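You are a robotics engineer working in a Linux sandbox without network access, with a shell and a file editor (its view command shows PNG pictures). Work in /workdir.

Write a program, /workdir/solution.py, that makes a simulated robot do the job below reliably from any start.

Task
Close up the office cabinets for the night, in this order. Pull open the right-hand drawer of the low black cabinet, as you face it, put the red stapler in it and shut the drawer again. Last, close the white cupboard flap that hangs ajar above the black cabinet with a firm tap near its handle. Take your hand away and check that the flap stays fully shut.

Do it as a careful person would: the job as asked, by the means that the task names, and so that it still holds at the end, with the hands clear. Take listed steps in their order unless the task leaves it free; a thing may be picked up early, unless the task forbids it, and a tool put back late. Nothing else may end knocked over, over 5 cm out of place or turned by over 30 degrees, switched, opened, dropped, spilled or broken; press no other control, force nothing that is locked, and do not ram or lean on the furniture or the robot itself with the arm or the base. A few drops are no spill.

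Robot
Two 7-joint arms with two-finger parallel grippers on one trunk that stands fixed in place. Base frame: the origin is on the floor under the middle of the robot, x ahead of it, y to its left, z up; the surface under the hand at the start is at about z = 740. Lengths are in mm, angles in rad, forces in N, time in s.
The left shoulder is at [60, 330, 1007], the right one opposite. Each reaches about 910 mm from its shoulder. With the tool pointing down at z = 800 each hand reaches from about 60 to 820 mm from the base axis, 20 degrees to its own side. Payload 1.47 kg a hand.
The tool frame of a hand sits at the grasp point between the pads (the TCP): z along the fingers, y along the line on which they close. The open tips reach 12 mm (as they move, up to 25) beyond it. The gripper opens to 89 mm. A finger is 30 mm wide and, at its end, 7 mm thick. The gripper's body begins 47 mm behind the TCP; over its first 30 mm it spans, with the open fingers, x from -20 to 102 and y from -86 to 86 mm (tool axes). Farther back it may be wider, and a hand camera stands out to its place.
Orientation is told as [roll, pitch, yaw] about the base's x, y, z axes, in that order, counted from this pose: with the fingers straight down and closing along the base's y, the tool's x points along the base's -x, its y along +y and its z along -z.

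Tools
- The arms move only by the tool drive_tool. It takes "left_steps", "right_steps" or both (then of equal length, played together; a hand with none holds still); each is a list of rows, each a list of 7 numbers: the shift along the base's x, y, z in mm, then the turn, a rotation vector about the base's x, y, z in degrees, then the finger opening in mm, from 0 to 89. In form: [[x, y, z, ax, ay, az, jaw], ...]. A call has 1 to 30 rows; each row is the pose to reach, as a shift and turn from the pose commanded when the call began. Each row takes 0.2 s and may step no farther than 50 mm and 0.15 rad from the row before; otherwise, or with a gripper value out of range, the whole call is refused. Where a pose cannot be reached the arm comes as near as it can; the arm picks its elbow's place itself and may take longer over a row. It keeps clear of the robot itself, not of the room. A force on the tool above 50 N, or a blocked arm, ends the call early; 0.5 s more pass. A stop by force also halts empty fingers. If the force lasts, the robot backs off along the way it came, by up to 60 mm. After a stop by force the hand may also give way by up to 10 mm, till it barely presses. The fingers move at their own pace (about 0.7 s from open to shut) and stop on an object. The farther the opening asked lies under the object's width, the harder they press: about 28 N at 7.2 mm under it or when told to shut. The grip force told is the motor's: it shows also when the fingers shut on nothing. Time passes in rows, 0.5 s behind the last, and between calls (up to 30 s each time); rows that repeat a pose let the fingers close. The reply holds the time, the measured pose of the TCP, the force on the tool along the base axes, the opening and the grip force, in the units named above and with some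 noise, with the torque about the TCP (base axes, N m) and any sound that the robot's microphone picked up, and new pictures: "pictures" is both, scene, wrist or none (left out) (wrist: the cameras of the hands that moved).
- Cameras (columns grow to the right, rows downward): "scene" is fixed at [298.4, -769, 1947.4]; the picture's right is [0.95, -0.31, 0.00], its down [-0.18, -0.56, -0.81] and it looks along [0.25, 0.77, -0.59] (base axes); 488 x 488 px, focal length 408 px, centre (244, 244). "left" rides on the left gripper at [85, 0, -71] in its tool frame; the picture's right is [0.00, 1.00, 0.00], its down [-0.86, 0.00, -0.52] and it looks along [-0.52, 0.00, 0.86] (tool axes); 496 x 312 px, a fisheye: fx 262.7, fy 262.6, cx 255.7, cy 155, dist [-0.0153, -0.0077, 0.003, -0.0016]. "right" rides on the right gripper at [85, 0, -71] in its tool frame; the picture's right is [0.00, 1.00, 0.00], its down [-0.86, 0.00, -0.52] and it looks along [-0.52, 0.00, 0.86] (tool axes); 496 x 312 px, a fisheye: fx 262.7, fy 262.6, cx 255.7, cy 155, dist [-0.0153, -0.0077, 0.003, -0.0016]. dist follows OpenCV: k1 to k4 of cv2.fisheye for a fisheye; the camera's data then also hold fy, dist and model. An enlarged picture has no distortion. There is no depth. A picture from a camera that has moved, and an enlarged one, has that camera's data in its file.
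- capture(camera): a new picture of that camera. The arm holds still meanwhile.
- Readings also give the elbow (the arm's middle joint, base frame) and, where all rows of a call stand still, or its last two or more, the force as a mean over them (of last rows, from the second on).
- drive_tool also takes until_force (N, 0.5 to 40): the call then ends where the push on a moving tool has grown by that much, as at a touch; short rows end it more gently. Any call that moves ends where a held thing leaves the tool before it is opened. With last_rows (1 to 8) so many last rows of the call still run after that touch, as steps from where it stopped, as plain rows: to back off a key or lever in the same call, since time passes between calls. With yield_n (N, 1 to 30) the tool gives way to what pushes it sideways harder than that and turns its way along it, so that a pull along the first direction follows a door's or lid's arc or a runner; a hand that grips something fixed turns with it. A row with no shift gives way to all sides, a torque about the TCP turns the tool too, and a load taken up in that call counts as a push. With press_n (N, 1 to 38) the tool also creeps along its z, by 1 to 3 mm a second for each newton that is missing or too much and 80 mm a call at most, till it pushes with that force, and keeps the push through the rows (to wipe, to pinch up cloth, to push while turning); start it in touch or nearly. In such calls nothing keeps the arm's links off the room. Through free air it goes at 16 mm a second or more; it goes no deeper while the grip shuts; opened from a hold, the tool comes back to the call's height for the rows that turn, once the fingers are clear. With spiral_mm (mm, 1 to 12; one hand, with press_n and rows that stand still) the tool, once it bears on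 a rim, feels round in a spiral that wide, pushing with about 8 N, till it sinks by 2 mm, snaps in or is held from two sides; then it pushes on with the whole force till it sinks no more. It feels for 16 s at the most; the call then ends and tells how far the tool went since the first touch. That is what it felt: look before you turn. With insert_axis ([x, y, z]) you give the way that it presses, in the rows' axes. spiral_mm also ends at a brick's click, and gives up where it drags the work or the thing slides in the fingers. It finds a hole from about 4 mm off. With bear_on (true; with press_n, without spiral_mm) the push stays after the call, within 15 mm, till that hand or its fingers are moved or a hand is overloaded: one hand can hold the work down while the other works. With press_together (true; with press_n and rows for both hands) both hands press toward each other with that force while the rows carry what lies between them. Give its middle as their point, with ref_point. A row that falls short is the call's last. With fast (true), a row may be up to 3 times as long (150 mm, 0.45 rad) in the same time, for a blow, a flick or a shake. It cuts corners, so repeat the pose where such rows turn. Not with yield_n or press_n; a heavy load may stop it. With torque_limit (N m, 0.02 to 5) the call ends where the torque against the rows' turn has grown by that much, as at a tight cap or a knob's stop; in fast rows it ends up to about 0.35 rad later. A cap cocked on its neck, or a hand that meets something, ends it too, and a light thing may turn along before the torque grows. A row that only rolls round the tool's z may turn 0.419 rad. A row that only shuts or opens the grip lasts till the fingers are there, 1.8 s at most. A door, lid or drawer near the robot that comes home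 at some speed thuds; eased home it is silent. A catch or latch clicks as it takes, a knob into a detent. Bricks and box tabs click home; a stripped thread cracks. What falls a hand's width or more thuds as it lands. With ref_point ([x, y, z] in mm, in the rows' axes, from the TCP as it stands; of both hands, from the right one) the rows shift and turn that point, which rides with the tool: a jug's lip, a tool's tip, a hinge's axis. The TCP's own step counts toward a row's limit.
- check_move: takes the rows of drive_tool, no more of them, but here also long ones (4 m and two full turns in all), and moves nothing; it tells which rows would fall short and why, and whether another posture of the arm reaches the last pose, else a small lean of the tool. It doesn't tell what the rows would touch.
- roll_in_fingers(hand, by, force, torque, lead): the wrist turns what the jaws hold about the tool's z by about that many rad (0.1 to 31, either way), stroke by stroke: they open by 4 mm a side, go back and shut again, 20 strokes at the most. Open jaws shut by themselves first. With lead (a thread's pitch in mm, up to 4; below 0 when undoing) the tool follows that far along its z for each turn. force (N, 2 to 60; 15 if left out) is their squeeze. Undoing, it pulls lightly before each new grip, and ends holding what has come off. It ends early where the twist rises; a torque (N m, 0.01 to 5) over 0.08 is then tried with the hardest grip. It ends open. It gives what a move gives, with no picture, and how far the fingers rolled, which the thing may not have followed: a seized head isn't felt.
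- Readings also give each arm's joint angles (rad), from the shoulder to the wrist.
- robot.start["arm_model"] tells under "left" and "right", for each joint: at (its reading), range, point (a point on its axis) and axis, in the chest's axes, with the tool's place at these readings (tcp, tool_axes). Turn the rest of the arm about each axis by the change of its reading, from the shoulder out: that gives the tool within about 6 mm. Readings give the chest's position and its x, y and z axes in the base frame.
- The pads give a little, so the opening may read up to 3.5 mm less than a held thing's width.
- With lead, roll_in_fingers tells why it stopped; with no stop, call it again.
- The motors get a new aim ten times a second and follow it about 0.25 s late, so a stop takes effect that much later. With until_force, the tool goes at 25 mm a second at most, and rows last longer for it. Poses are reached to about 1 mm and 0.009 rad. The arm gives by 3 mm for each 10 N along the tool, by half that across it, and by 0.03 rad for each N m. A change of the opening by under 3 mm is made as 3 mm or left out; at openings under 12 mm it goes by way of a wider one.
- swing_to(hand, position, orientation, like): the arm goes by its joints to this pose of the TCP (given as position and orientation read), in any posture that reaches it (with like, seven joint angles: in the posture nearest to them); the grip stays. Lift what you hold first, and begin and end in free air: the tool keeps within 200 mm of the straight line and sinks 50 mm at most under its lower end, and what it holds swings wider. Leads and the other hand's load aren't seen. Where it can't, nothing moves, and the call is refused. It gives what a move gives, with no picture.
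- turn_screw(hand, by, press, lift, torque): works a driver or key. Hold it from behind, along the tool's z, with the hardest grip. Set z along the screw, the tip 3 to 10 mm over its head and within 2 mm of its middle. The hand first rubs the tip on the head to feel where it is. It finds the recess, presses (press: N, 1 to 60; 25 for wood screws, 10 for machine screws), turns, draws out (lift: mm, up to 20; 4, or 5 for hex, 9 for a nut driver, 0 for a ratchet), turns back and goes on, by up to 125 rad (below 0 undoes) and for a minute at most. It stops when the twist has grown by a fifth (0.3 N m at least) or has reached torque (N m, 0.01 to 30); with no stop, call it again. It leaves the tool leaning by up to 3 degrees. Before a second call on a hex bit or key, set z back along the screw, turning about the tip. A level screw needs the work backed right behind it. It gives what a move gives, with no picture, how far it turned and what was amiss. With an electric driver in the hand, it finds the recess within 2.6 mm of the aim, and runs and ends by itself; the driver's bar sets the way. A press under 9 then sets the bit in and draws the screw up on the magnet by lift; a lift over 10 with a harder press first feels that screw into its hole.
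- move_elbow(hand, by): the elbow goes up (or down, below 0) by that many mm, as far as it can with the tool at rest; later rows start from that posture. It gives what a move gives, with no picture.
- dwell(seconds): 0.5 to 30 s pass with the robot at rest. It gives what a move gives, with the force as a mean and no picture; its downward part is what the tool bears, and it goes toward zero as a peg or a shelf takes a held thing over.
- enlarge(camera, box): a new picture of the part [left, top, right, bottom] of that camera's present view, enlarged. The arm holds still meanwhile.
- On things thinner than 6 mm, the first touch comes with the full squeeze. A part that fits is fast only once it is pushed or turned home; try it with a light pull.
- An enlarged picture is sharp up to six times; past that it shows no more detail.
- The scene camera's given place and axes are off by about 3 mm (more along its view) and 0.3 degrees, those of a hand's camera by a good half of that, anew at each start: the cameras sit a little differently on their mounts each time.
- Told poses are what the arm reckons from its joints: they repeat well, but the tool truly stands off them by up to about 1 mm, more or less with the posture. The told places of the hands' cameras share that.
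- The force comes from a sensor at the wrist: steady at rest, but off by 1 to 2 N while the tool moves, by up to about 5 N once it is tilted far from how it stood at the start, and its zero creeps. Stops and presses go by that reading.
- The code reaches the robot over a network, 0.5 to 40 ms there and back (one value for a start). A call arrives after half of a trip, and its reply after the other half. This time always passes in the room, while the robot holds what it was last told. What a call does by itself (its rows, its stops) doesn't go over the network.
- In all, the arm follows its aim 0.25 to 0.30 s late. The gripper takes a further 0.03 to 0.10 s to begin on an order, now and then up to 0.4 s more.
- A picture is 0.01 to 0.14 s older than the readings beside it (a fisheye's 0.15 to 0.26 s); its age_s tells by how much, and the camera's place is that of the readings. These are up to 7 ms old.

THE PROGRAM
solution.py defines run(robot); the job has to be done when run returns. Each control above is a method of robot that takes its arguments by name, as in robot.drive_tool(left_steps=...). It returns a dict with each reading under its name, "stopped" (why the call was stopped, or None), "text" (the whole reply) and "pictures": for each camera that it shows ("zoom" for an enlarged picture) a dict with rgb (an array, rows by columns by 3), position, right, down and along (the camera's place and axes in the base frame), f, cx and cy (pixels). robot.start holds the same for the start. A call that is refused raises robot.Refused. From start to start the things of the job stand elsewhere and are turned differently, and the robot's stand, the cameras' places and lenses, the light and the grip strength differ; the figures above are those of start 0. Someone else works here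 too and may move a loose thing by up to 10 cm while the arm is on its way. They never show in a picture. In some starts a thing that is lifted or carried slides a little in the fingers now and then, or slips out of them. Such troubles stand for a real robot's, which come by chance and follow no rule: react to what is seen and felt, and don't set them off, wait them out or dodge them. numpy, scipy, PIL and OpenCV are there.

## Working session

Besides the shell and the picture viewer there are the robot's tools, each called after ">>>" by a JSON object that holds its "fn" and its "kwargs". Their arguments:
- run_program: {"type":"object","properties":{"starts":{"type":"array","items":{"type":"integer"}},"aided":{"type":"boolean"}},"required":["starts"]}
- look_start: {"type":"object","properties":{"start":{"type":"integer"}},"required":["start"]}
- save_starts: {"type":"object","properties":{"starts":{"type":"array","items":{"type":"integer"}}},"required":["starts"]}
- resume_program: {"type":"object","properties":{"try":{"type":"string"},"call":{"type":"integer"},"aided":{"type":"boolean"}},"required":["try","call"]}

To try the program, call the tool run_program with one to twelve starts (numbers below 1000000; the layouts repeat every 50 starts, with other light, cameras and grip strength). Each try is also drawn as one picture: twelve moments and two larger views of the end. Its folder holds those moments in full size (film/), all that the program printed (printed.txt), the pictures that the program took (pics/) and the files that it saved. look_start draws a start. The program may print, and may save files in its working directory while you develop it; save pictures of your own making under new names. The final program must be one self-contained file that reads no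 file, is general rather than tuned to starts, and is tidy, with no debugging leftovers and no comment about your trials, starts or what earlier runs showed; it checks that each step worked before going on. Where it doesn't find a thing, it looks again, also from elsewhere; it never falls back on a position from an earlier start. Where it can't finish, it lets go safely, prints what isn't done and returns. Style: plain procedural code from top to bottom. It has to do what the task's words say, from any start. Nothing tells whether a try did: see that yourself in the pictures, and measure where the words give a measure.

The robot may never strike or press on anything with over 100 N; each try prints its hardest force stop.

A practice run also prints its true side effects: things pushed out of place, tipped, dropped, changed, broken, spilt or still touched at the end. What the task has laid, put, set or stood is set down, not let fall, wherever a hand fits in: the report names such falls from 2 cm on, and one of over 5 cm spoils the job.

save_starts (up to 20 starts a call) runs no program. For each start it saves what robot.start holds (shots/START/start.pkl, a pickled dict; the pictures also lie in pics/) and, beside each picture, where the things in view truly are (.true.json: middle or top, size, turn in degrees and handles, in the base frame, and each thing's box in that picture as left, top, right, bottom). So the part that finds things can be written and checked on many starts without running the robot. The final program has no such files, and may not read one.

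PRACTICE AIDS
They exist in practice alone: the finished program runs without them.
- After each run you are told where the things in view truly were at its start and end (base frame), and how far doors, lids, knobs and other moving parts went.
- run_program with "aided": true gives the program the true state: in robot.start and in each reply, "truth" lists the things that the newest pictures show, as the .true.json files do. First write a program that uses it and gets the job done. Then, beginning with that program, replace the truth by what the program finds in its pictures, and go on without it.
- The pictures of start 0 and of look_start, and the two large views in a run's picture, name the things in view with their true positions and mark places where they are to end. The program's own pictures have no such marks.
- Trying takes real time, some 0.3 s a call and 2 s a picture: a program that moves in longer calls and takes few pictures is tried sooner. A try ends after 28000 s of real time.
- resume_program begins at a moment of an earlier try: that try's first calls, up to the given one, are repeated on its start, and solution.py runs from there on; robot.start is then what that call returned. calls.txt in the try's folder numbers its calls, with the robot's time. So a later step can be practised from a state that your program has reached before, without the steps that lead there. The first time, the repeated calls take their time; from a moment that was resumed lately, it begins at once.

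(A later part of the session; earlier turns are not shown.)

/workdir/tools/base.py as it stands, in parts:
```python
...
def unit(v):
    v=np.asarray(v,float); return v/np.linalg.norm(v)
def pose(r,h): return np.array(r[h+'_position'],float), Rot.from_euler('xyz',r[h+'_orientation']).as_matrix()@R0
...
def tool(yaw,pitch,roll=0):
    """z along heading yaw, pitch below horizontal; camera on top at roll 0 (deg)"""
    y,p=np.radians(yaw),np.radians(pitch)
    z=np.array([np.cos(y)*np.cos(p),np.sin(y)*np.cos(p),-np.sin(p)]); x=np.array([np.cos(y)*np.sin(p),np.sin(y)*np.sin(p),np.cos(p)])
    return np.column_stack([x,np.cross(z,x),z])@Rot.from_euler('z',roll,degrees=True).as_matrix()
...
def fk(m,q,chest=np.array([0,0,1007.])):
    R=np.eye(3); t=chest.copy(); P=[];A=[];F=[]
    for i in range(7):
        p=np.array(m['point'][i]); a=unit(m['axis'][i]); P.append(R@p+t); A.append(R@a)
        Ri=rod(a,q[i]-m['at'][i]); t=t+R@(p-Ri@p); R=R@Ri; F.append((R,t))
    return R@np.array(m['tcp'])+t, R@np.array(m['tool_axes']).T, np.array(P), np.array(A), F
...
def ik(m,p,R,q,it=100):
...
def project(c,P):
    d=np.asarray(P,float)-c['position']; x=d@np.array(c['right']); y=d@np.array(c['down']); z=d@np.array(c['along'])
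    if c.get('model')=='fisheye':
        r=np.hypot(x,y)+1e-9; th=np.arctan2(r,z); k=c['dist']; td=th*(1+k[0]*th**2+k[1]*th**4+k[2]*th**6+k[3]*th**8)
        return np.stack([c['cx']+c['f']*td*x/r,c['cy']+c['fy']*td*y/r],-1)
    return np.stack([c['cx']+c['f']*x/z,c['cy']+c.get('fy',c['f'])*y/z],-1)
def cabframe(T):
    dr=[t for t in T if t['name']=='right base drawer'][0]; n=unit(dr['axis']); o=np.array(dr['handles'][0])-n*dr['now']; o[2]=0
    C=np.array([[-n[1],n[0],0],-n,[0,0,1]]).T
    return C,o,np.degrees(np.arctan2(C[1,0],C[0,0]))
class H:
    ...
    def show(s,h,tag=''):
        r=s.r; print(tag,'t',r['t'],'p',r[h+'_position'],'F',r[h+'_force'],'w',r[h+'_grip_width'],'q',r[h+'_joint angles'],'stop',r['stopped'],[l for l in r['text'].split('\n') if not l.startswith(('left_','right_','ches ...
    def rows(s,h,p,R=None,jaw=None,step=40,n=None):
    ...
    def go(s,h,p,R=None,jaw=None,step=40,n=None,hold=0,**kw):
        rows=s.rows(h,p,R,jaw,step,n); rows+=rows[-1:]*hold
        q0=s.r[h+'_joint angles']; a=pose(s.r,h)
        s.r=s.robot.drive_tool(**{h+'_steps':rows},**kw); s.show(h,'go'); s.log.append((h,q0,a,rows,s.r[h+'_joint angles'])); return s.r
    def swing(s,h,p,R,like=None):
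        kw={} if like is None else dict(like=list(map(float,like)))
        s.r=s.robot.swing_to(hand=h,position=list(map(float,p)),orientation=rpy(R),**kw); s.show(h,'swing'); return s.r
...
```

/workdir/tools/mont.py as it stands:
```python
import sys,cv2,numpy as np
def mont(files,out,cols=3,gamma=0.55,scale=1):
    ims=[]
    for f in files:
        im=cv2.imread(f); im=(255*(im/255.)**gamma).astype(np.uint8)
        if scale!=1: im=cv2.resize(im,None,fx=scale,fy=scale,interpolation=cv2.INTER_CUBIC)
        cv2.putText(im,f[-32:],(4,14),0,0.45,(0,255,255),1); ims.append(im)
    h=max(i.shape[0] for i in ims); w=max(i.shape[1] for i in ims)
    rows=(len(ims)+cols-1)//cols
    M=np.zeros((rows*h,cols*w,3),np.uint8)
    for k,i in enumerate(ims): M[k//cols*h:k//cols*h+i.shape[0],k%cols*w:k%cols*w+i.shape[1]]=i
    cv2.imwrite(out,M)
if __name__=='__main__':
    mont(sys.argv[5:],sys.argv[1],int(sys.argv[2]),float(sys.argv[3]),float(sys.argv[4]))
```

View /workdir/tmp/m.png

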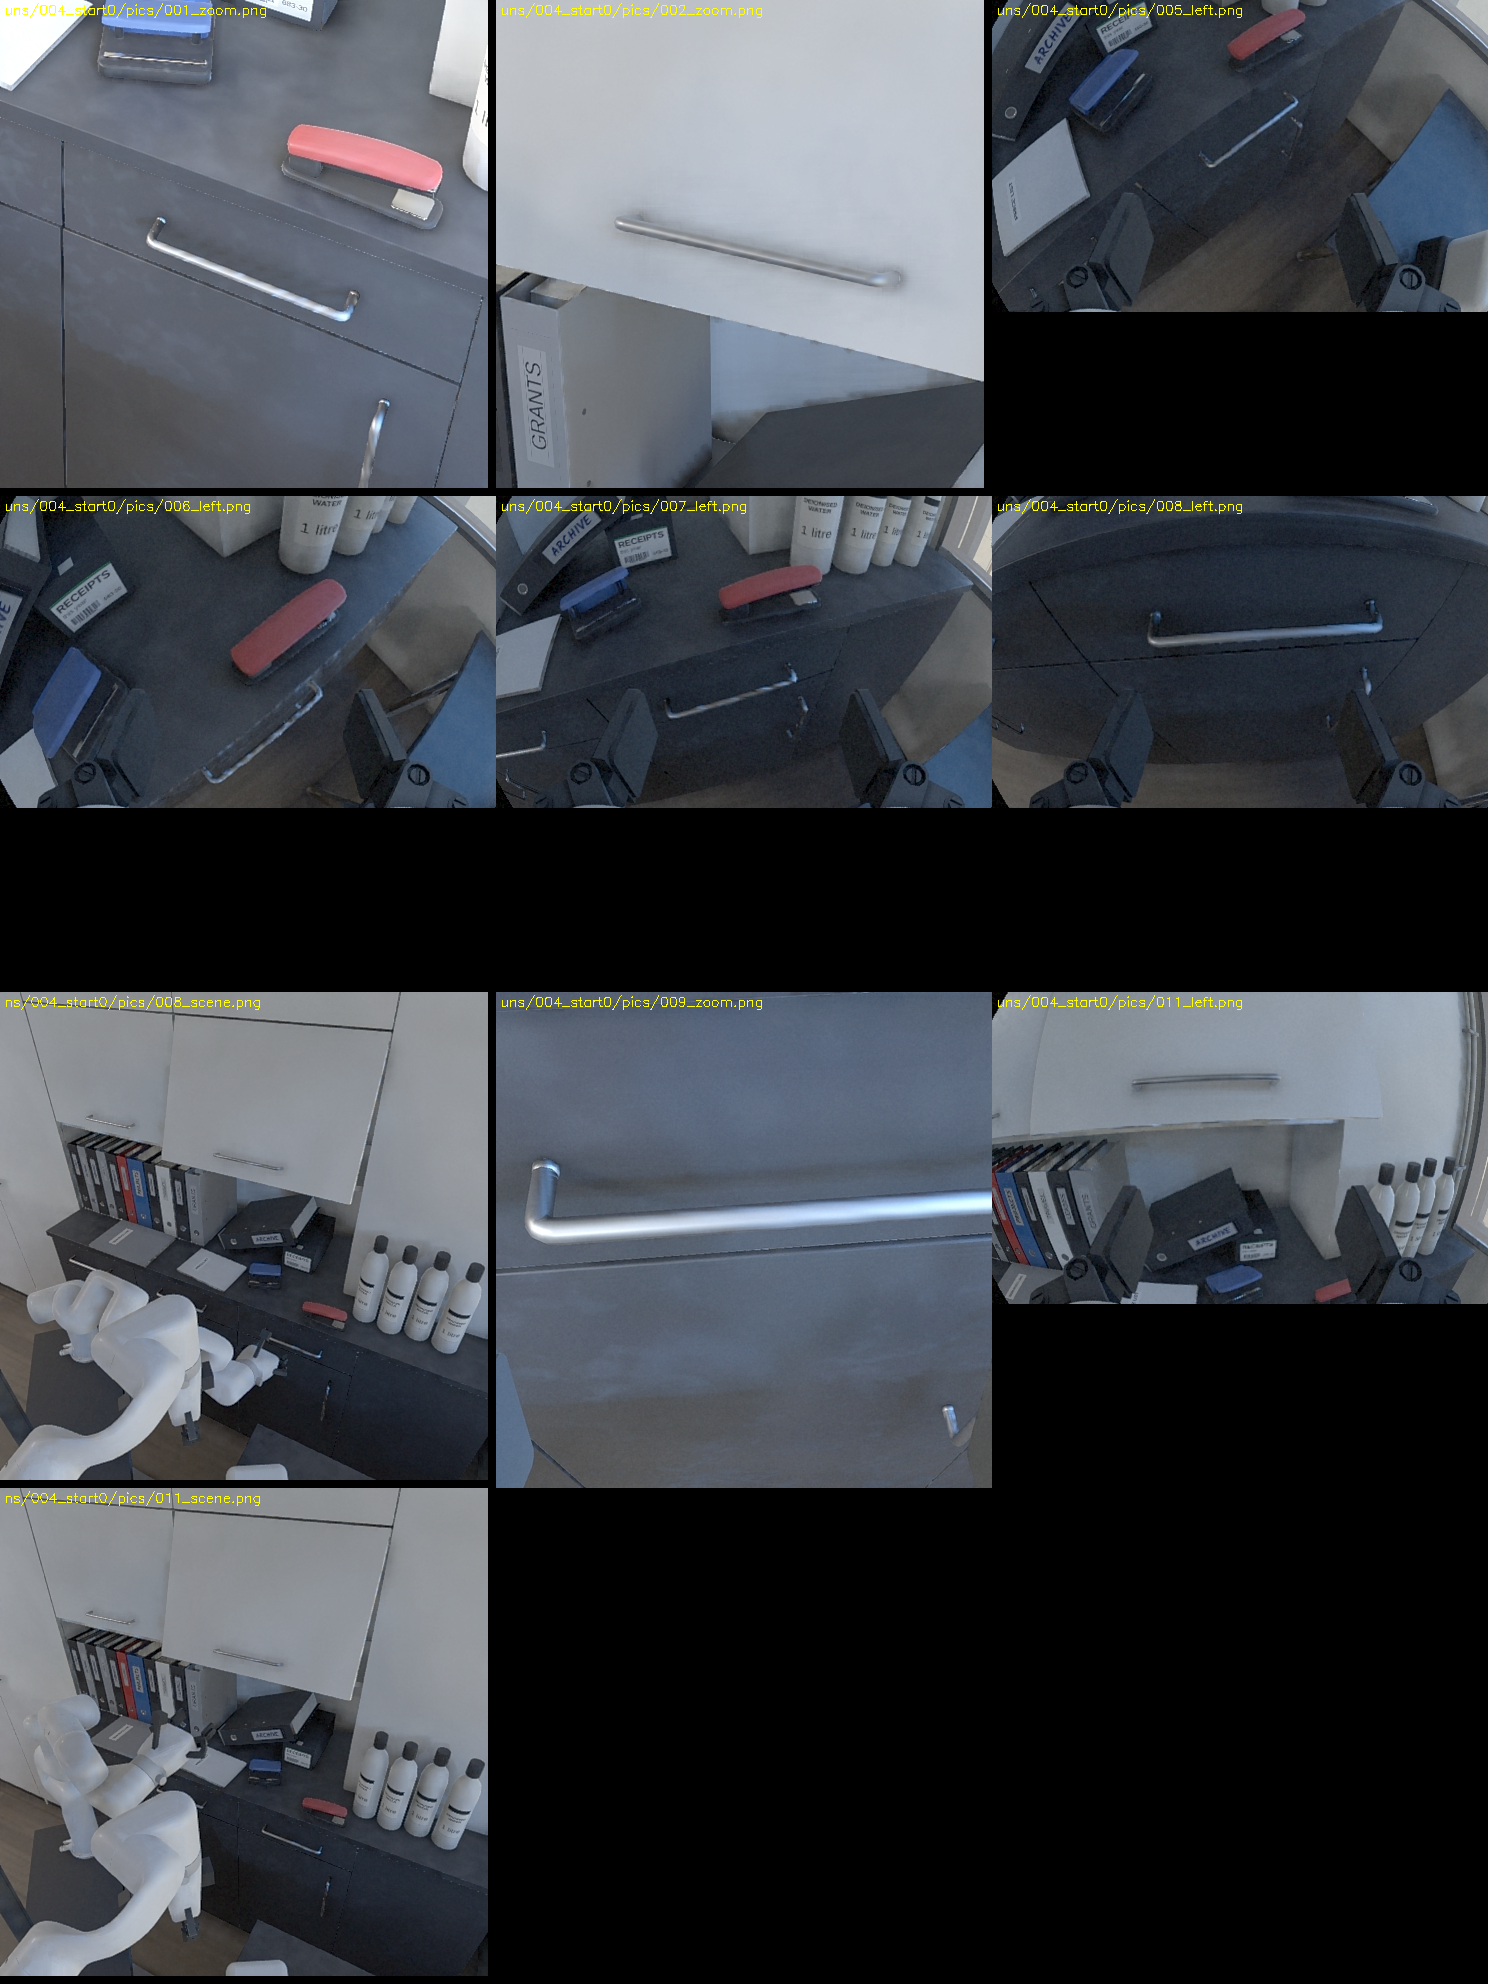

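```bash
cd /workdir; cat > tmp/t.py <<'E'
import sys,json; sys.path.insert(0,'tools')
from base import *
st=pickle.load(open('shots/0/start.pkl','rb')); 
log,pics=pickle.load(open('runs/004_start0/log.pkl','rb'))
for h,q0,(p0,R),rows,q1 in log:
    m=st['arm_model'][h]; q=np.array(q0); pf,Rf=fk(m,q)[:2]; print('fk err',pf-p0,Rot.from_matrix(Rf@R.T).as_rotvec())
    rows=np.array([[0]*7]+rows)
    for a,b in zip(rows[:-1],rows[1:]):
        for t in(.5,1):
            r=a+(b-a)*t
            q=ik(m,pf+r[:3],Rot.from_rotvec(r[3:6],degrees=True).as_matrix()@Rf,q)
    print(q-q1)
C,o,ya=cabframe(json.load(open('shots/0/pics/000_scene.true.json'))['things'])
from scipy.optimize import least_squares
def cam(f): 
    c=json.load(open(f)); c['position']=np.array(c['position']); return c
def onplane(c,uv,ax,val):
    def P(x): 
        p=list(x); p.insert(ax,val); return np.array(p)
    x0=np.delete([0,100,1000.],ax)
    return P(least_squares(lambda x:project(c,C@P(x)+o)-uv,x0).x).round()
d='runs/004_start0/pics/'
c=cam(d+'001_zoom.json')
print('bar',onplane(c,(152,238),2,858),onplane(c,(345,317),2,858),'feet',onplane(c,(161,221),2,858),onplane(c,(355,294),2,858))
for uv in[(63,142),(63,226),(461,384),(482,298)]: print(onplane(c,uv,1,32))
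print('top edge',onplane(c,(0,99),2,955),onplane(c,(487,280),2,955),'wall',onplane(c,(430,92),2,955),onplane(c,(468,103),2,955))
c=cam(d+'008_left.json')
print('bar',onplane(c,(1153-992,641-496),2,858),onplane(c,(1379-992,625-496),2,858),'feet',onplane(c,(1156-992,616-496),2,858),onplane(c,(1371-992,606-496),2,858))
for uv in[(1029-992,581-496),(1088-992,658-496),(1418-992,640-496)]: print(onplane(c,uv,1,32))
E
python3 tmp/t.py
```

```text
fk err [0.206 0.278 0.086] [ 0.     0.001 -0.   ]
[-0.001 -0.     0.002 -0.    -0.009  0.001  0.007]
fk err [-0.205 -0.685  0.375] [ 0.    -0.001 -0.   ]
[ 0.005  0.008 -0.014 -0.003  0.015 -0.006 -0.011]
fk err [-0.195 -0.424 -0.219] [ 0.002  0.002 -0.   ]
[ 0.005  0.005 -0.009  0.001  0.01  -0.003 -0.006]
fk err [-0.42  -0.68  -0.072] [-0.001  0.001  0.   ]
[-0.01  -0.011  0.021  0.    -0.019  0.006  0.006]
fk err [0.09  0.229 0.002] [-0.     0.001  0.001]
[ 0.017  0.016 -0.03   0.002  0.012 -0.006  0.005]
bar [-95.   3. 858.] [104.  -2. 858.] feet [-96.  26. 858.] [104.  28. 858.]
[-208.   32.  912.]
[-209.   32.  786.]
[215.  32. 785.]
[214.  32. 910.]
top edge [-271.   19.  955.] [215.  15. 955.] wall [107. 221. 955.] [145. 223. 955.]
bar [-100.    2.  858.] [102.   3. 858.] feet [-101.   30.  858.] [103.  27. 858.]
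[-213.   32.  924.]
[-209.   32.  797.]
[216.  32. 784.]
```

```bash
cd /workdir; cat > tmp/e2.py <<'E'
def run(robot):
    h=H(robot); C,o,ya=cabframe(robot.start['truth']); W=lambda *p:C@np.array(p,float)+o
    h.swing('left',W(-150,-150,1150),tool(ya+50,35),[1.585,-0.286,-0.656,2.058,-1.185,1.029,1.507])
    R=tool(ya+80,15,90); z=R[:,2]; g=W(-40,0,858)
    h.go('left',g-z*100+[0,0,30],R,jaw=36)
    h.go('left',g-z*40,R,pictures='wrist')
    h.go('left',g-z*3,R,until_force=8)
    h.go('left',g-z*3,R,jaw=0,hold=2,pictures='both')
    for y in(-10,-30,-60,-120,-180,-240,-290):
        h.go('left',g-z*3+C[:,1]*y,R,step=15,hold=2)
    h.go('left',g-z*3+C[:,1]*y,R,jaw=36,hold=2,pictures='both')
    h.go('left',g-z*40+C[:,1]*y,R)
    h.go('left',g-z*40+C[:,1]*y+[0,0,200],R)
    h.go('left',W(-60,-230,1100),tool(ya+60,30),jaw=89,pictures='both')
    robot.enlarge(camera='left',box=[100,0,400,300])
    h.go('left',W(-100,-150,1080),tool(ya+10,35),jaw=89,pictures='both')
    sc=robot.start['pictures']['scene']; u,v=project(sc,W(0,-130,880)); robot.enlarge(camera='scene',box=[int(u-80),int(min(v-80,328)),int(u+80),int(min(v+80,488))])
E
cat tools/base.py tmp/e2.py > solution.py
```

```text
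(no output)
```

>>> {"fn": "run_program", "kwargs": {"starts": [0], "aided": true}}

```text
start 0: the program ran to its end; ended at 34 s after 19 calls; force stops 0; side effects: none; picture: runs/005_start0/film.png
truly, at the start (base frame, mm): right base drawer middle [864.0, 174.0, 841.0], slid to 0.0 (shut 0.0, open 374.0); stapler middle [824.0, 18.0, 971.0], turned 133.0 degrees; right cupboard flap middle [687.0, 285.0, 1580.0], turned to 20.0 degrees (shut 0.0, open 85.0); price list middle [544.0, 375.0, 959.0], turned 39.0 degrees; colour meter middle [442.0, -397.0, 855.0], turned -105.0 degrees; service log middle [283.0, 636.0, 961.0], turned 45.0 degrees; hole punch lever middle [710.0, 252.0, 1013.0], turned to -0.0 degrees (shut 0.0, open 16.0)
truly, at the end (base frame, mm): right base drawer middle [658.0, -32.0, 841.0], slid to 291.6 (shut 0.0, open 374.0); stapler middle [824.0, 18.0, 971.0], turned 133.0 degrees; inside of the right base drawer top [703.0, 13.0, 812.0], turned -45.0 degrees; right cupboard flap middle [687.0, 285.0, 1580.0], turned to 20.0 degrees (shut 0.0, open 85.0); stapler arm middle [824.0, 19.0, 996.0], turned to -0.0 degrees (shut 0.0, open 9.0); hole punch lever middle [710.0, 252.0, 1013.0], turned to -0.0 degrees (shut 0.0, open 16.0); hole punch middle [714.0, 262.0, 974.0], turned -25.0 degrees; price list middle [544.0, 375.0, 959.0], turned 39.0 degrees; colour meter middle [442.0, -397.0, 855.0], turned -105.0 degrees; pencil middle [860.0, 14.0, 816.0], turned 38.0 degrees; sealed deionised water bottle middle [962.0, 0.0, 1110.0], turned -75.0 degrees
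truly, parts that move: right base drawer slides from 0 (shut) to 374 (open) mm: 0 at the start, 0 to 291.6 on the way, 291.6 at the end; right cupboard flap turns from 0 (shut) to 85 (open) degrees: 20 at the start, 20 to 20 on the way, 20 at the end; hole punch lever turns from 0 (shut) to 16 (open) degrees: -0 at the start, -0 to -0 on the way, -0 at the end; stapler arm turns from 0 (shut) to 9 (open) degrees: -0 at the start, -0 to -0 on the way, -0 at the end; right base door turns from 0 (shut) to 100 (open) degrees: 0 at the start, 0 to 0 on the way, 0 at the end
, -3.491]"]
go t 12.2 p [687.1, 55.4, 859.0] F [-0.4, 0.2, -0.2] w 9.9 q [1.15, 0.939, -0.614, 1.557, -1.173, 0.899, 0.735] stop None ["left joints allow a turn about the tool's z of: [3.665, -3.491]"]
go t 13.4 p [681.6, 49.9, 859.1] F [3.4, 1.8, -0.1] w 10.8 q [1.155, 0.93, -0.604, 1.559, -1.161, 0.913, 0.703] stop None ["left joints allow a turn about the tool's z of: [3.665, -3.491]"]
go t 14.8 p [666.5, 34.8, 859.1] F [0.9, 3.9, 0.0] w 10.8 q [1.187, 0.927, -0.588, 1.559, -1.14, 0.955, 0.7] stop None ["left joints allow a turn about the tool's z of: [3.665, -3.491]"]
go t 16.3 p [644.0, 12.4, 859.0] F [-1.8, 5.4, 1.3] w 10.8 q [1.229, 0.918, -0.565, 1.557, -1.114, 1.007, 0.695] stop None ["left joints allow a turn about the tool's z of: [3.665, -3.491]"]
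go t 18.1 p [602.5, -29.5, 859.0] F [-3.3, 7.1, 1.6] w 10.8 q [1.323, 0.932, -0.552, 1.529, -1.04, 1.1, 0.681] stop None ["left joints allow a turn about the tool's z of: [3.665, -3.316]"]
go t 20.0 p [559.5, -72.1, 859.0] F [-4.8, 8.5, 2.6] w 10.8 q [1.386, 0.953, -0.506, 1.464, -0.986, 1.208, 0.66] stop None ["left joints allow a turn about the tool's z of: [3.665, -3.316]"]
go t 22.0 p [517.5, -114.4, 858.8] F [-7.2, 12.8, 4.9] w 10.8 q [1.44, 1.004, -0.464, 1.354, -0.932, 1.323, 0.635] stop None ["left joints allow a turn about the tool's z of: [3.665, -3.316]"]
go t 23.7 p [481.1, -150.9, 859.0] F [-9.2, 13.5, 5.0] w 10.8 q [1.477, 1.066, -0.431, 1.218, -0.883, 1.429, 0.604] stop None ["left joints allow a turn about the tool's z of: [3.665, -3.142]"]
go t 24.9 p [483.3, -156.5, 857.6] F [1.0, -0.5, -0.3] w 35.1 q [1.464, 1.079, -0.424, 1.19, -0.88, 1.428, 0.571] stop None ["left joints allow a turn about the tool's z of: [3.665, -3.142]"]
go t 26.4 p [453.3, -170.4, 868.2] F [0.6, -0.1, -0.1] w 35.1 q [1.51, 1.084, -0.415, 1.15, -0.859, 1.501, 0.585] stop None ["left joints allow a turn about the tool's z of: [3.665, -3.142]"]
go t 29.0 p [452.2, -171.1, 1068.6] F [0.8, -0.6, 0.0] w 35.1 q [1.534, 0.846, -0.466, 1.045, -0.923, 1.665, 0.283] stop None ["left joints allow a turn about the tool's z of: [3.316, -3.316]"]
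go t 31.9 p [513.3, -93.0, 1099.7] F [0.1, -0.2, -0.1] w 88.8 q [1.599, 0.276, -0.649, 1.705, -0.979, 1.056, 1.703] stop None ["left joints allow a turn about the tool's z of: [4.712, -1.396]"]
go t 34.1 p [541.5, -6.3, 1079.4] F [0.3, 0.4, -0.5] w 88.8 q [1.557, -0.162, -1.025, 2.251, -0.86, 0.031, 0.71] stop None ["left joints allow a turn about the tool's z of: [4.014, -4.014]"]
```

```bash
cd /workdir; ls runs/005_start0/pics | grep png | tr '\n' ' '; head -5 runs/005_start0/printed.txt | cut -c1-200; python3 tools/mont.py tmp/m.png 3 0.6 1 $(ls runs/005_start0/pics/*.png | grep -v 000_)
```

```text
000_left.png 000_right.png 000_scene.png 004_left.png 006_left.png 006_scene.png 016_left.png 016_scene.png 019_left.png 019_scene.png 020_zoom.png 021_left.png 021_scene.png 022_zoom.png swing t 5.0 p [506.1, 27.8, 1149.7] F [0.1, -0.4, 0.2] w 88.8 q [1.461, -0.262, -0.557, 2.059, -1.147, 0.993, 1.492] stop None []
go t 7.9 p [611.1, 1.2, 914.4] F [0.8, -0.7, 0.1] w 35.7 q [1.328, 0.766, -0.59, 1.655, -1.114, 1.075, 0.649] stop None ["left joints allow a turn about the tool's z of: [3.665, -3.491]"]
go t 9.0 p [657.1, 34.2, 867.9] F [0.8, -0.1, -0.1] w 35.7 q [1.213, 0.885, -0.597, 1.604, -1.148, 0.955, 0.7] stop None ["left joints allow a turn about the tool's z of: [3.665, -3.491]"]
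go t 11.1 p [687.8, 53.9, 858.8] F [0.4, -0.2, 0.0] w 35.7 q [1.145, 0.937, -0.609, 1.552, -1.169, 0.897, 0.707] stop None ["left joints allow a turn about the tool's z of: [3.665, -3.491]"]
go t 12.2 p [687.1, 55.4, 859.0] F [-0.4, 0.2, -0.2] w 9.9 q [1.15, 0.939, -0.614, 1.557, -1.173, 0.899, 0.735] stop None ["left joints allow a turn about the tool's z of: [3.665, -3.491]"]
```

View /workdir/tmp/m.png

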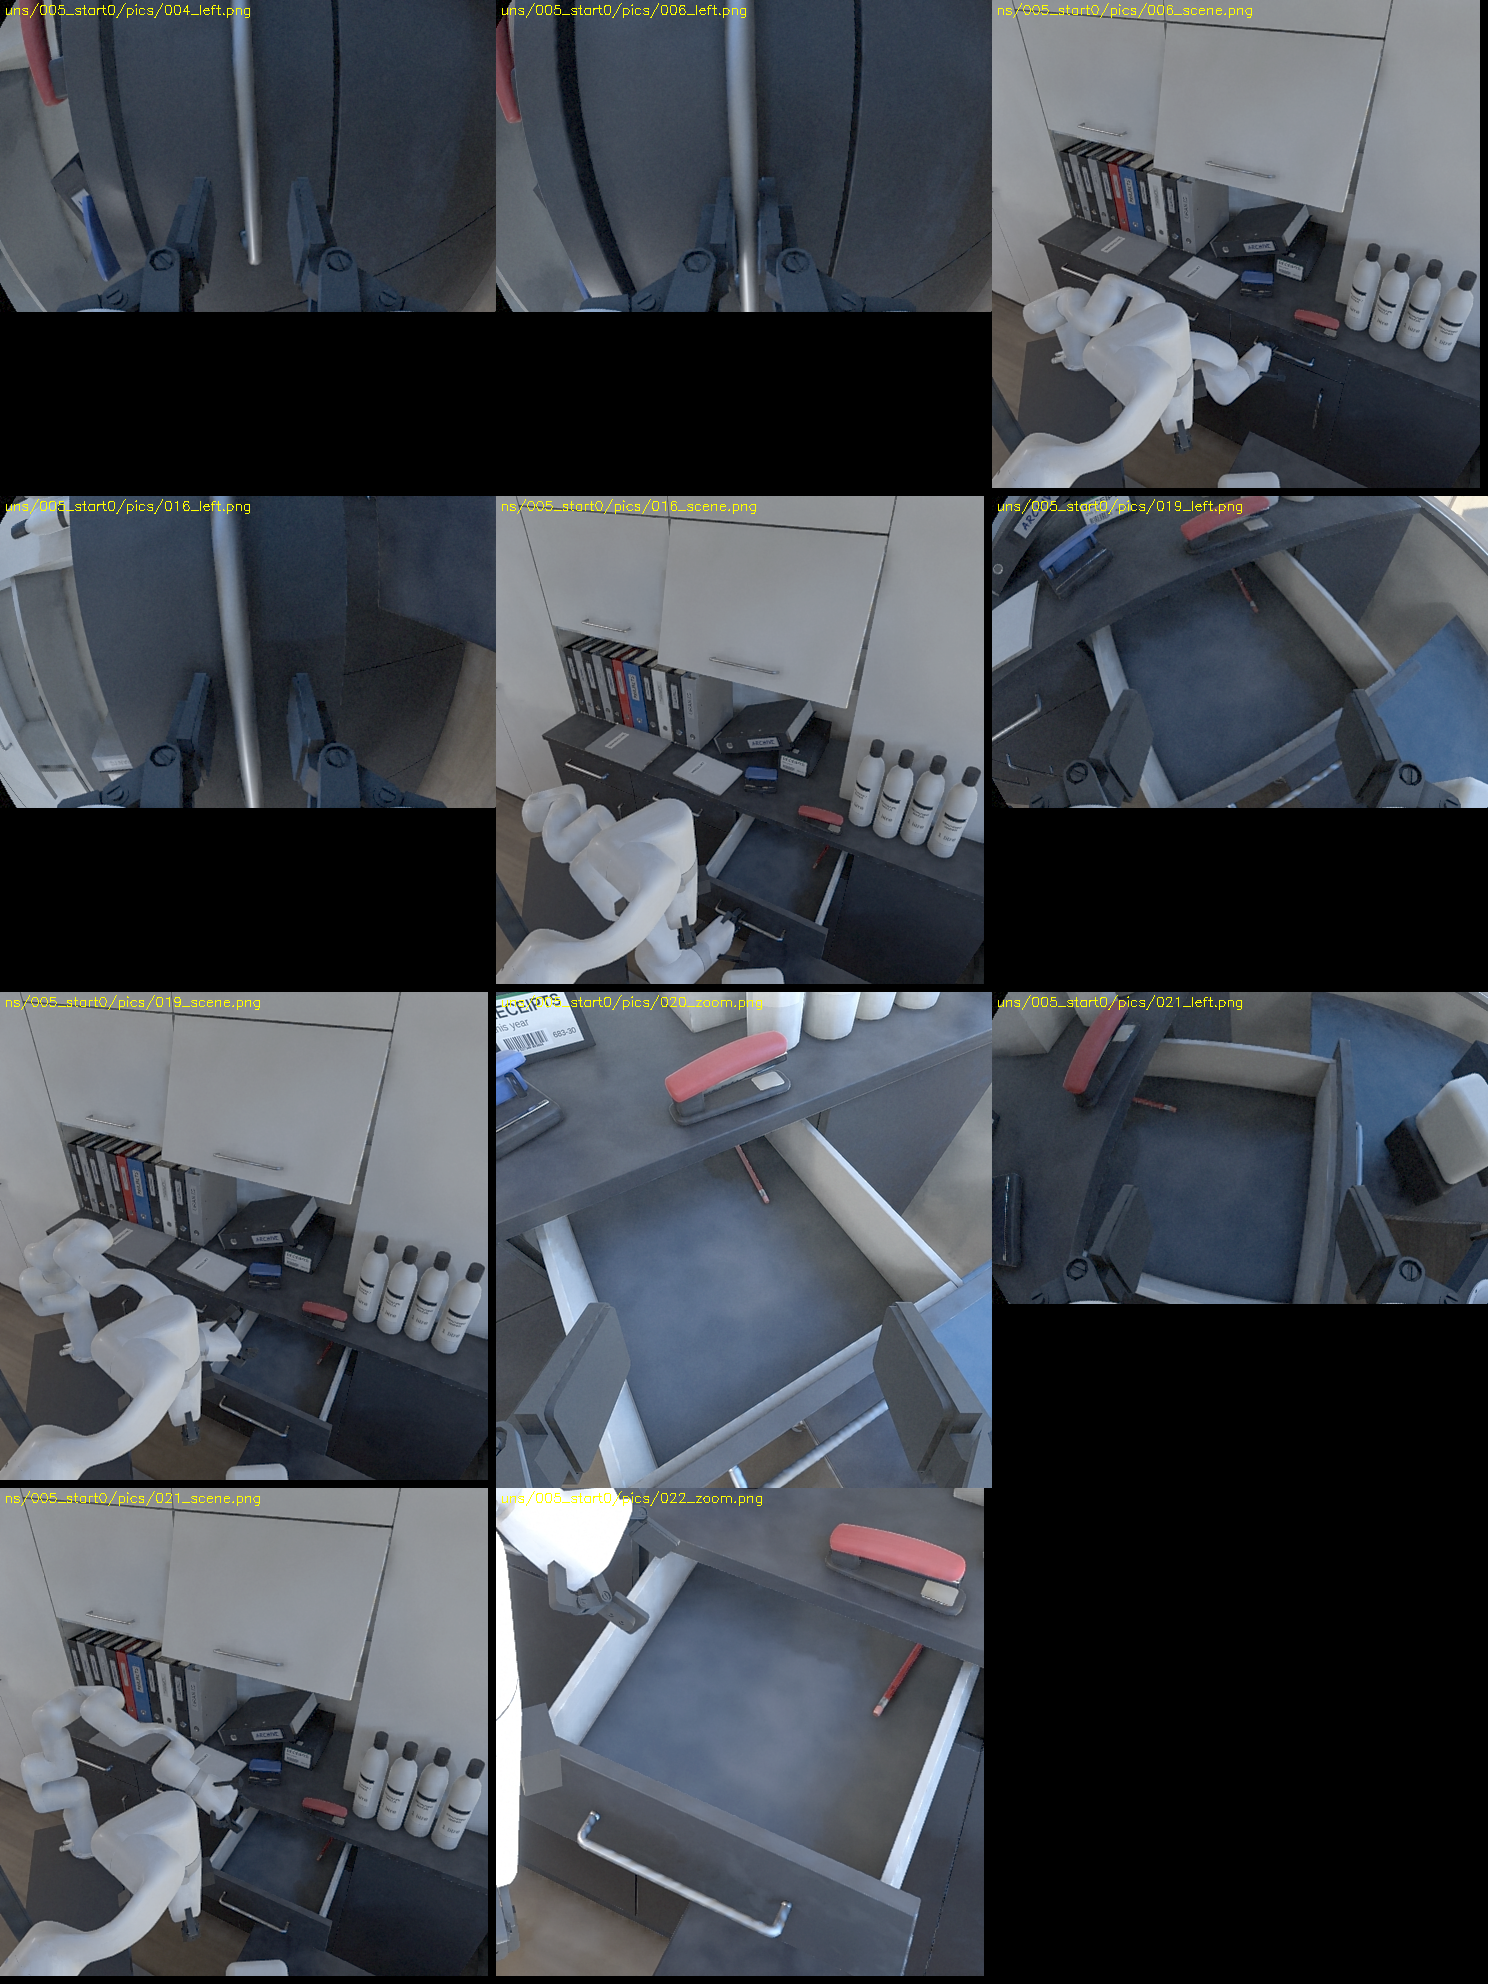

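```bash
cd /workdir; python3 - <<'E'
s=open('tools/base.py').read()
s=s.replace("""if not l.startswith(('left_','right_','chest','t:'))])""","""if not l.startswith(('left','right','chest','t:','pictures'))],[(t['name'][:9],t['now']) for t in r.get('truth',[]) if t['name'] in('right base drawer','right cupboard flap')])""")
s=s.replace("    def swing(","""    def rel(s,h,ds,**kw):
        s.r=s.robot.drive_tool(**{h+'_steps':[list(map(float,d))+[0,0,0,s.jaw[h]] for d in ds]},**kw); s.show(h,'rel'); return s.r
    def swing(""")
open('tools/base.py','w').write(s)
E
cat > tmp/e3.py <<'E'
def run(robot):
    h=H(robot); C,o,ya=cabframe(robot.start['truth']); W=lambda *p:C@np.array(p,float)+o
    h.swing('left',W(-240,-100,1400),tool(ya+75,-10),[2.611, -0.026, -1.365, 1.682, -1.833, 1.871, 1.606])
    R=tool(ya+75,-10)
    h.go('left',W(-240,40,1465),R,jaw=0,hold=2,pictures='both')
    Y=C[:,1]
    h.rel('left',[Y*k for k in(20,40,60,80)],until_force=2,pictures='wrist')
    for k in range(3):
        h.rel('left',[Y*10,Y*20,Y*20,Y*20],pictures='wrist')
    h.rel('left',[-Y*20,-Y*40,-Y*40,-Y*40],pictures='wrist')
    h.r=robot.dwell(seconds=2)
    h.rel('left',[Y*20,Y*40,Y*40,Y*40],pictures='wrist')
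    for k in range(7):
        r=h.rel('left',[Y*5,Y*10,Y*10,Y*10],pictures='wrist')
        if np.linalg.norm(r['left_force'])>25: break
    h.rel('left',[-Y*30,-Y*60,-Y*100,-Y*140],pictures='both')
    h.r=robot.dwell(seconds=3)
E
cat tools/base.py tmp/e3.py > solution.py
```

```text
(no output)
```

>>> {"fn": "run_program", "kwargs": {"starts": [0], "aided": true}}

```text
start 0: the program crashed; ended at 0 s after 1 calls; force stops 0; side effects: none; picture: runs/006_start0/film.png
truly, at the start (base frame, mm): right base drawer middle [864.0, 174.0, 841.0], slid to 0.0 (shut 0.0, open 374.0); stapler middle [824.0, 18.0, 971.0], turned 133.0 degrees; right cupboard flap middle [687.0, 285.0, 1580.0], turned to 20.0 degrees (shut 0.0, open 85.0); price list middle [544.0, 375.0, 959.0], turned 39.0 degrees; colour meter middle [442.0, -397.0, 855.0], turned -105.0 degrees; service log middle [283.0, 636.0, 961.0], turned 45.0 degrees; hole punch lever middle [710.0, 252.0, 1013.0], turned to -0.0 degrees (shut 0.0, open 16.0)
truly, at the end (base frame, mm): right base drawer middle [864.0, 174.0, 841.0], slid to 0.0 (shut 0.0, open 374.0); stapler middle [824.0, 18.0, 971.0], turned 133.0 degrees; right cupboard flap middle [687.0, 285.0, 1580.0], turned to 20.0 degrees (shut 0.0, open 85.0); price list middle [544.0, 375.0, 959.0], turned 39.0 degrees; colour meter middle [442.0, -397.0, 855.0], turned -105.0 degrees; service log middle [283.0, 636.0, 961.0], turned 45.0 degrees; hole punch lever middle [710.0, 252.0, 1013.0], turned to -0.0 degrees (shut 0.0, open 16.0)
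truly, parts that move: right base drawer slides from 0 (shut) to 374 (open) mm: 0 at the start, 0 to 0 on the way, 0 at the end; right cupboard flap turns from 0 (shut) to 85 (open) degrees: 20 at the start, 20 to 20 on the way, 20 at the end; hole punch lever turns from 0 (shut) to 16 (open) degrees: -0 at the start, -0 to -0 on the way, -0 at the end
Traceback (most recent call last):
  File "solution.py", line 71, in run
    h.swing('left',W(-240,-100,1400),tool(ya+75,-10),[2.611, -0.026, -1.365, 1.682, -1.833, 1.871, 1.606])
    ~~~~~~~^^^^^^^^^^^^^^^^^^^^^^^^^^^^^^^^^^^^^^^^^^^^^^^^^^^^^^^^^^^^^^^^^^^^^^^^^^^^^^^^^^^^^^^^^^^^^^^
  File "solution.py", line 61, in swing
    s.r=s.robot.swing_to(hand=h,position=list(map(float,p)),orientation=rpy(R),**kw); s.show(h,'swing'); return s.r
        ~~~~~~~~~~~~~~~~^^^^^^^^^^^^^^^^^^^^^^^^^^^^^^^^^^^^^^^^^^^^^^^^^^^^^^^^^^^^
Refused: it found no way there; nothing moved
```

```bash
cd /workdir; python3 - <<'E'
s=open('tmp/e3.py').read()
s=s.replace("    h.swing('left',W(-240,-100,1400),tool(ya+75,-10),[2.611, -0.026, -1.365, 1.682, -1.833, 1.871, 1.606])\n","    h.swing('left',W(-150,-150,1150),tool(ya+50,35),[1.585,-0.286,-0.656,2.058,-1.185,1.029,1.507])\n    h.go('left',W(-240,-100,1400),tool(ya+75,-10))\n")
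open('tmp/e3.py','w').write(s)
E
cat tools/base.py tmp/e3.py > solution.py
```

```text
(no output)
```

>>> {"fn": "run_program", "kwargs": {"starts": [0], "aided": true}}

```text
start 0: the program ran to its end; ended at 34 s after 19 calls; force stops 0; side effects: none; picture: runs/007_start0/film.png
truly, at the start (base frame, mm): right base drawer middle [864.0, 174.0, 841.0], slid to 0.0 (shut 0.0, open 374.0); stapler middle [824.0, 18.0, 971.0], turned 133.0 degrees; right cupboard flap middle [687.0, 285.0, 1580.0], turned to 20.0 degrees (shut 0.0, open 85.0); price list middle [544.0, 375.0, 959.0], turned 39.0 degrees; colour meter middle [442.0, -397.0, 855.0], turned -105.0 degrees; service log middle [283.0, 636.0, 961.0], turned 45.0 degrees; hole punch lever middle [710.0, 252.0, 1013.0], turned to -0.0 degrees (shut 0.0, open 16.0)
truly, at the end (base frame, mm): right base drawer middle [864.0, 174.0, 841.0], slid to 0.0 (shut 0.0, open 374.0); stapler middle [824.0, 18.0, 971.0], turned 133.0 degrees; right cupboard flap middle [720.0, 318.0, 1572.0], turned to 6.9 degrees (shut 0.0, open 85.0); colour meter middle [442.0, -397.0, 855.0], turned -105.0 degrees
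truly, parts that move: right base drawer slides from 0 (shut) to 374 (open) mm: 0 at the start, 0 to 0 on the way, 0 at the end; right cupboard flap turns from 0 (shut) to 85 (open) degrees: 20 at the start, 6.9 to 20 on the way, 6.9 at the end; hole punch lever turns from 0 (shut) to 16 (open) degrees: -0 at the start, -0 to -0 on the way, -0 at the end; stapler arm turns from 0 (shut) to 9 (open) degrees: -0 at the start, -0 to -0 on the way, -0 at the end
lies on the row's line, as far along as the tool got ["stopped in row 1 (left hand): the force on the tool changed by as much as was asked; the commanded pose now lies on the row's line, as far along as the tool got"] [('right bas', 0.0), ('right cup', 19.9)]
rel t 11.1 p [587.3, 237.5, 1468.2] F [-2.1, -3.2, 6.3] w 0.0 q [1.251, -0.291, -0.579, 1.691, -1.876, 1.18, 1.517] stop None [] [('right bas', 0.0), ('right cup', 19.6)]
rel t 12.4 p [601.4, 250.8, 1468.7] F [-2.0, -3.5, 6.6] w 0.0 q [1.237, -0.271, -0.625, 1.662, -1.864, 1.119, 1.518] stop None [] [('right bas', 0.0), ('right cup', 18.7)]
rel t 13.8 p [613.6, 261.7, 1468.6] F [-6.3, -6.1, 6.1] w 0.0 q [1.223, -0.25, -0.665, 1.637, -1.854, 1.059, 1.524] stop None [] [('right bas', 0.0), ('right cup', 17.7)]
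rel t 15.2 p [590.2, 239.9, 1464.7] F [0.9, -0.2, -0.5] w 0.0 q [1.229, -0.284, -0.571, 1.691, -1.866, 1.171, 1.517] stop None [] [('right bas', 0.0), ('right cup', 17.7)]
rel t 19.0 p [615.9, 264.1, 1467.5] F [-2.4, -4.4, 4.3] w 0.0 q [1.199, -0.241, -0.656, 1.635, -1.848, 1.051, 1.529] stop None [] [('right bas', 0.0), ('right cup', 17.2)]
rel t 20.4 p [619.2, 267.4, 1467.5] F [-13.2, -5.8, 0.9] w 0.0 q [1.194, -0.234, -0.667, 1.628, -1.847, 1.03, 1.532] stop None [] [('right bas', 0.0), ('right cup', 16.8)]
rel t 21.8 p [626.5, 273.9, 1465.0] F [-13.6, -6.8, -1.7] w 0.0 q [1.183, -0.22, -0.691, 1.618, -1.838, 0.997, 1.538] stop None [] [('right bas', 0.0), ('right cup', 15.0)]
rel t 23.1 p [634.3, 279.8, 1464.2] F [-13.1, -7.5, -2.8] w 0.0 q [1.176, -0.199, -0.719, 1.599, -1.826, 0.958, 1.541] stop None [] [('right bas', 0.0), ('right cup', 13.4)]
rel t 24.4 p [641.6, 285.3, 1463.9] F [-13.8, -8.9, -3.8] w 0.0 q [1.166, -0.18, -0.745, 1.581, -1.813, 0.92, 1.546] stop None [] [('right bas', 0.0), ('right cup', 11.9)]
rel t 25.8 p [649.2, 292.2, 1462.5] F [-13.6, -9.2, -4.9] w 0.0 q [1.155, -0.157, -0.773, 1.564, -1.799, 0.881, 1.552] stop None [] [('right bas', 0.0), ('right cup', 10.1)]
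rel t 27.2 p [656.5, 298.1, 1462.3] F [-14.0, -9.4, -5.6] w 0.0 q [1.145, -0.133, -0.799, 1.543, -1.782, 0.841, 1.555] stop None [] [('right bas', 0.0), ('right cup', 8.5)]
rel t 28.5 p [662.9, 304.3, 1461.9] F [-14.4, -10.1, -6.8] w 0.0 q [1.133, -0.108, -0.827, 1.522, -1.761, 0.803, 1.559] stop None [] [('right bas', 0.0), ('right cup', 6.9)]
rel t 30.0 p [569.7, 219.4, 1464.6] F [1.0, -0.1, -0.2] w 0.0 q [1.251, -0.302, -0.51, 1.717, -1.866, 1.255, 1.506] stop None [] [('right bas', 0.0), ('right cup', 6.9)]
```

```bash
cd /workdir; cat runs/007_start0/printed.txt | sed 's/ q \[[^]]*\]//'
```

```text
swing t 5.0 p [506.1, 27.8, 1149.7] F [0.1, -0.4, 0.2] w 88.8 stop None [] [('right bas', 0.0), ('right cup', 20.0)]
go t 7.1 p [477.6, 127.2, 1401.0] F [0.9, -0.3, -0.3] w 88.8 stop None [] [('right bas', 0.0), ('right cup', 20.0)]
go t 8.8 p [575.5, 225.9, 1464.5] F [0.2, -0.9, 0.7] w 0.0 stop None [] [('right bas', 0.0), ('right cup', 19.9)]
rel t 9.7 p [575.8, 225.5, 1464.2] F [0.5, -0.5, 0.1] w 0.0 stop stopped in row 1 (left hand): the force on the tool changed by as much as was asked; the commanded pose now lies on the row's line, as far along as the tool got ["stopped in row 1 (left hand): the force on the tool changed by as much as was asked; the commanded pose now lies on the row's line, as far along as the tool got"] [('right bas', 0.0), ('right cup', 19.9)]
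rel t 11.1 p [587.3, 237.5, 1468.2] F [-2.1, -3.2, 6.3] w 0.0 stop None [] [('right bas', 0.0), ('right cup', 19.6)]
rel t 12.4 p [601.4, 250.8, 1468.7] F [-2.0, -3.5, 6.6] w 0.0 stop None [] [('right bas', 0.0), ('right cup', 18.7)]
rel t 13.8 p [613.6, 261.7, 1468.6] F [-6.3, -6.1, 6.1] w 0.0 stop None [] [('right bas', 0.0), ('right cup', 17.7)]
rel t 15.2 p [590.2, 239.9, 1464.7] F [0.9, -0.2, -0.5] w 0.0 stop None [] [('right bas', 0.0), ('right cup', 17.7)]
rel t 19.0 p [615.9, 264.1, 1467.5] F [-2.4, -4.4, 4.3] w 0.0 stop None [] [('right bas', 0.0), ('right cup', 17.2)]
rel t 20.4 p [619.2, 267.4, 1467.5] F [-13.2, -5.8, 0.9] w 0.0 stop None [] [('right bas', 0.0), ('right cup', 16.8)]
rel t 21.8 p [626.5, 273.9, 1465.0] F [-13.6, -6.8, -1.7] w 0.0 stop None [] [('right bas', 0.0), ('right cup', 15.0)]
rel t 23.1 p [634.3, 279.8, 1464.2] F [-13.1, -7.5, -2.8] w 0.0 stop None [] [('right bas', 0.0), ('right cup', 13.4)]
rel t 24.4 p [641.6, 285.3, 1463.9] F [-13.8, -8.9, -3.8] w 0.0 stop None [] [('right bas', 0.0), ('right cup', 11.9)]
rel t 25.8 p [649.2, 292.2, 1462.5] F [-13.6, -9.2, -4.9] w 0.0 stop None [] [('right bas', 0.0), ('right cup', 10.1)]
rel t 27.2 p [656.5, 298.1, 1462.3] F [-14.0, -9.4, -5.6] w 0.0 stop None [] [('right bas', 0.0), ('right cup', 8.5)]
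rel t 28.5 p [662.9, 304.3, 1461.9] F [-14.4, -10.1, -6.8] w 0.0 stop None [] [('right bas', 0.0), ('right cup', 6.9)]
rel t 30.0 p [569.7, 219.4, 1464.6] F [1.0, -0.1, -0.2] w 0.0 stop None [] [('right bas', 0.0), ('right cup', 6.9)]
```

```bash
cd /workdir; cat > tmp/e3.py <<'E'
def run(robot):
    h=H(robot); C,o,ya=cabframe(robot.start['truth']); W=lambda *p:C@np.array(p,float)+o
    h.swing('left',W(-150,-150,1150),tool(ya+50,35),[1.585,-0.286,-0.656,2.058,-1.185,1.029,1.507])
    R=tool(ya+75,0)
    h.go('left',W(-240,-100,1400),R,jaw=0)
    a=np.array([-220,221-300*np.sin(.349),1778-300*np.cos(.349)]); b=np.array([-220,221,1478.]); d=C@unit(b-a)
    h.go('left',W(*a)-d*80,R,hold=2,pictures='both')
    h.rel('left',[d*k for k in(20,40,60,80)],until_force=5,pictures='wrist')
    print((pose(h.r,'left')[0]-o)@C)
    h.rel('left',[d*k for k in(20,40,60,80,80,80)],pictures='wrist')
    for k in range(14):
        r=h.rel('left',[d*2,d*4,d*4,d*4],pictures='wrist'); print((pose(h.r,'left')[0]-o)@C)
        if np.linalg.norm(r['left_force'])>36: break
    h.rel('left',[-d*30,-d*60,-d*100,-d*140],pictures='both')
    h.r=robot.dwell(seconds=3)
E
cat tools/base.py tmp/e3.py > solution.py
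```

```text
(no output)
```

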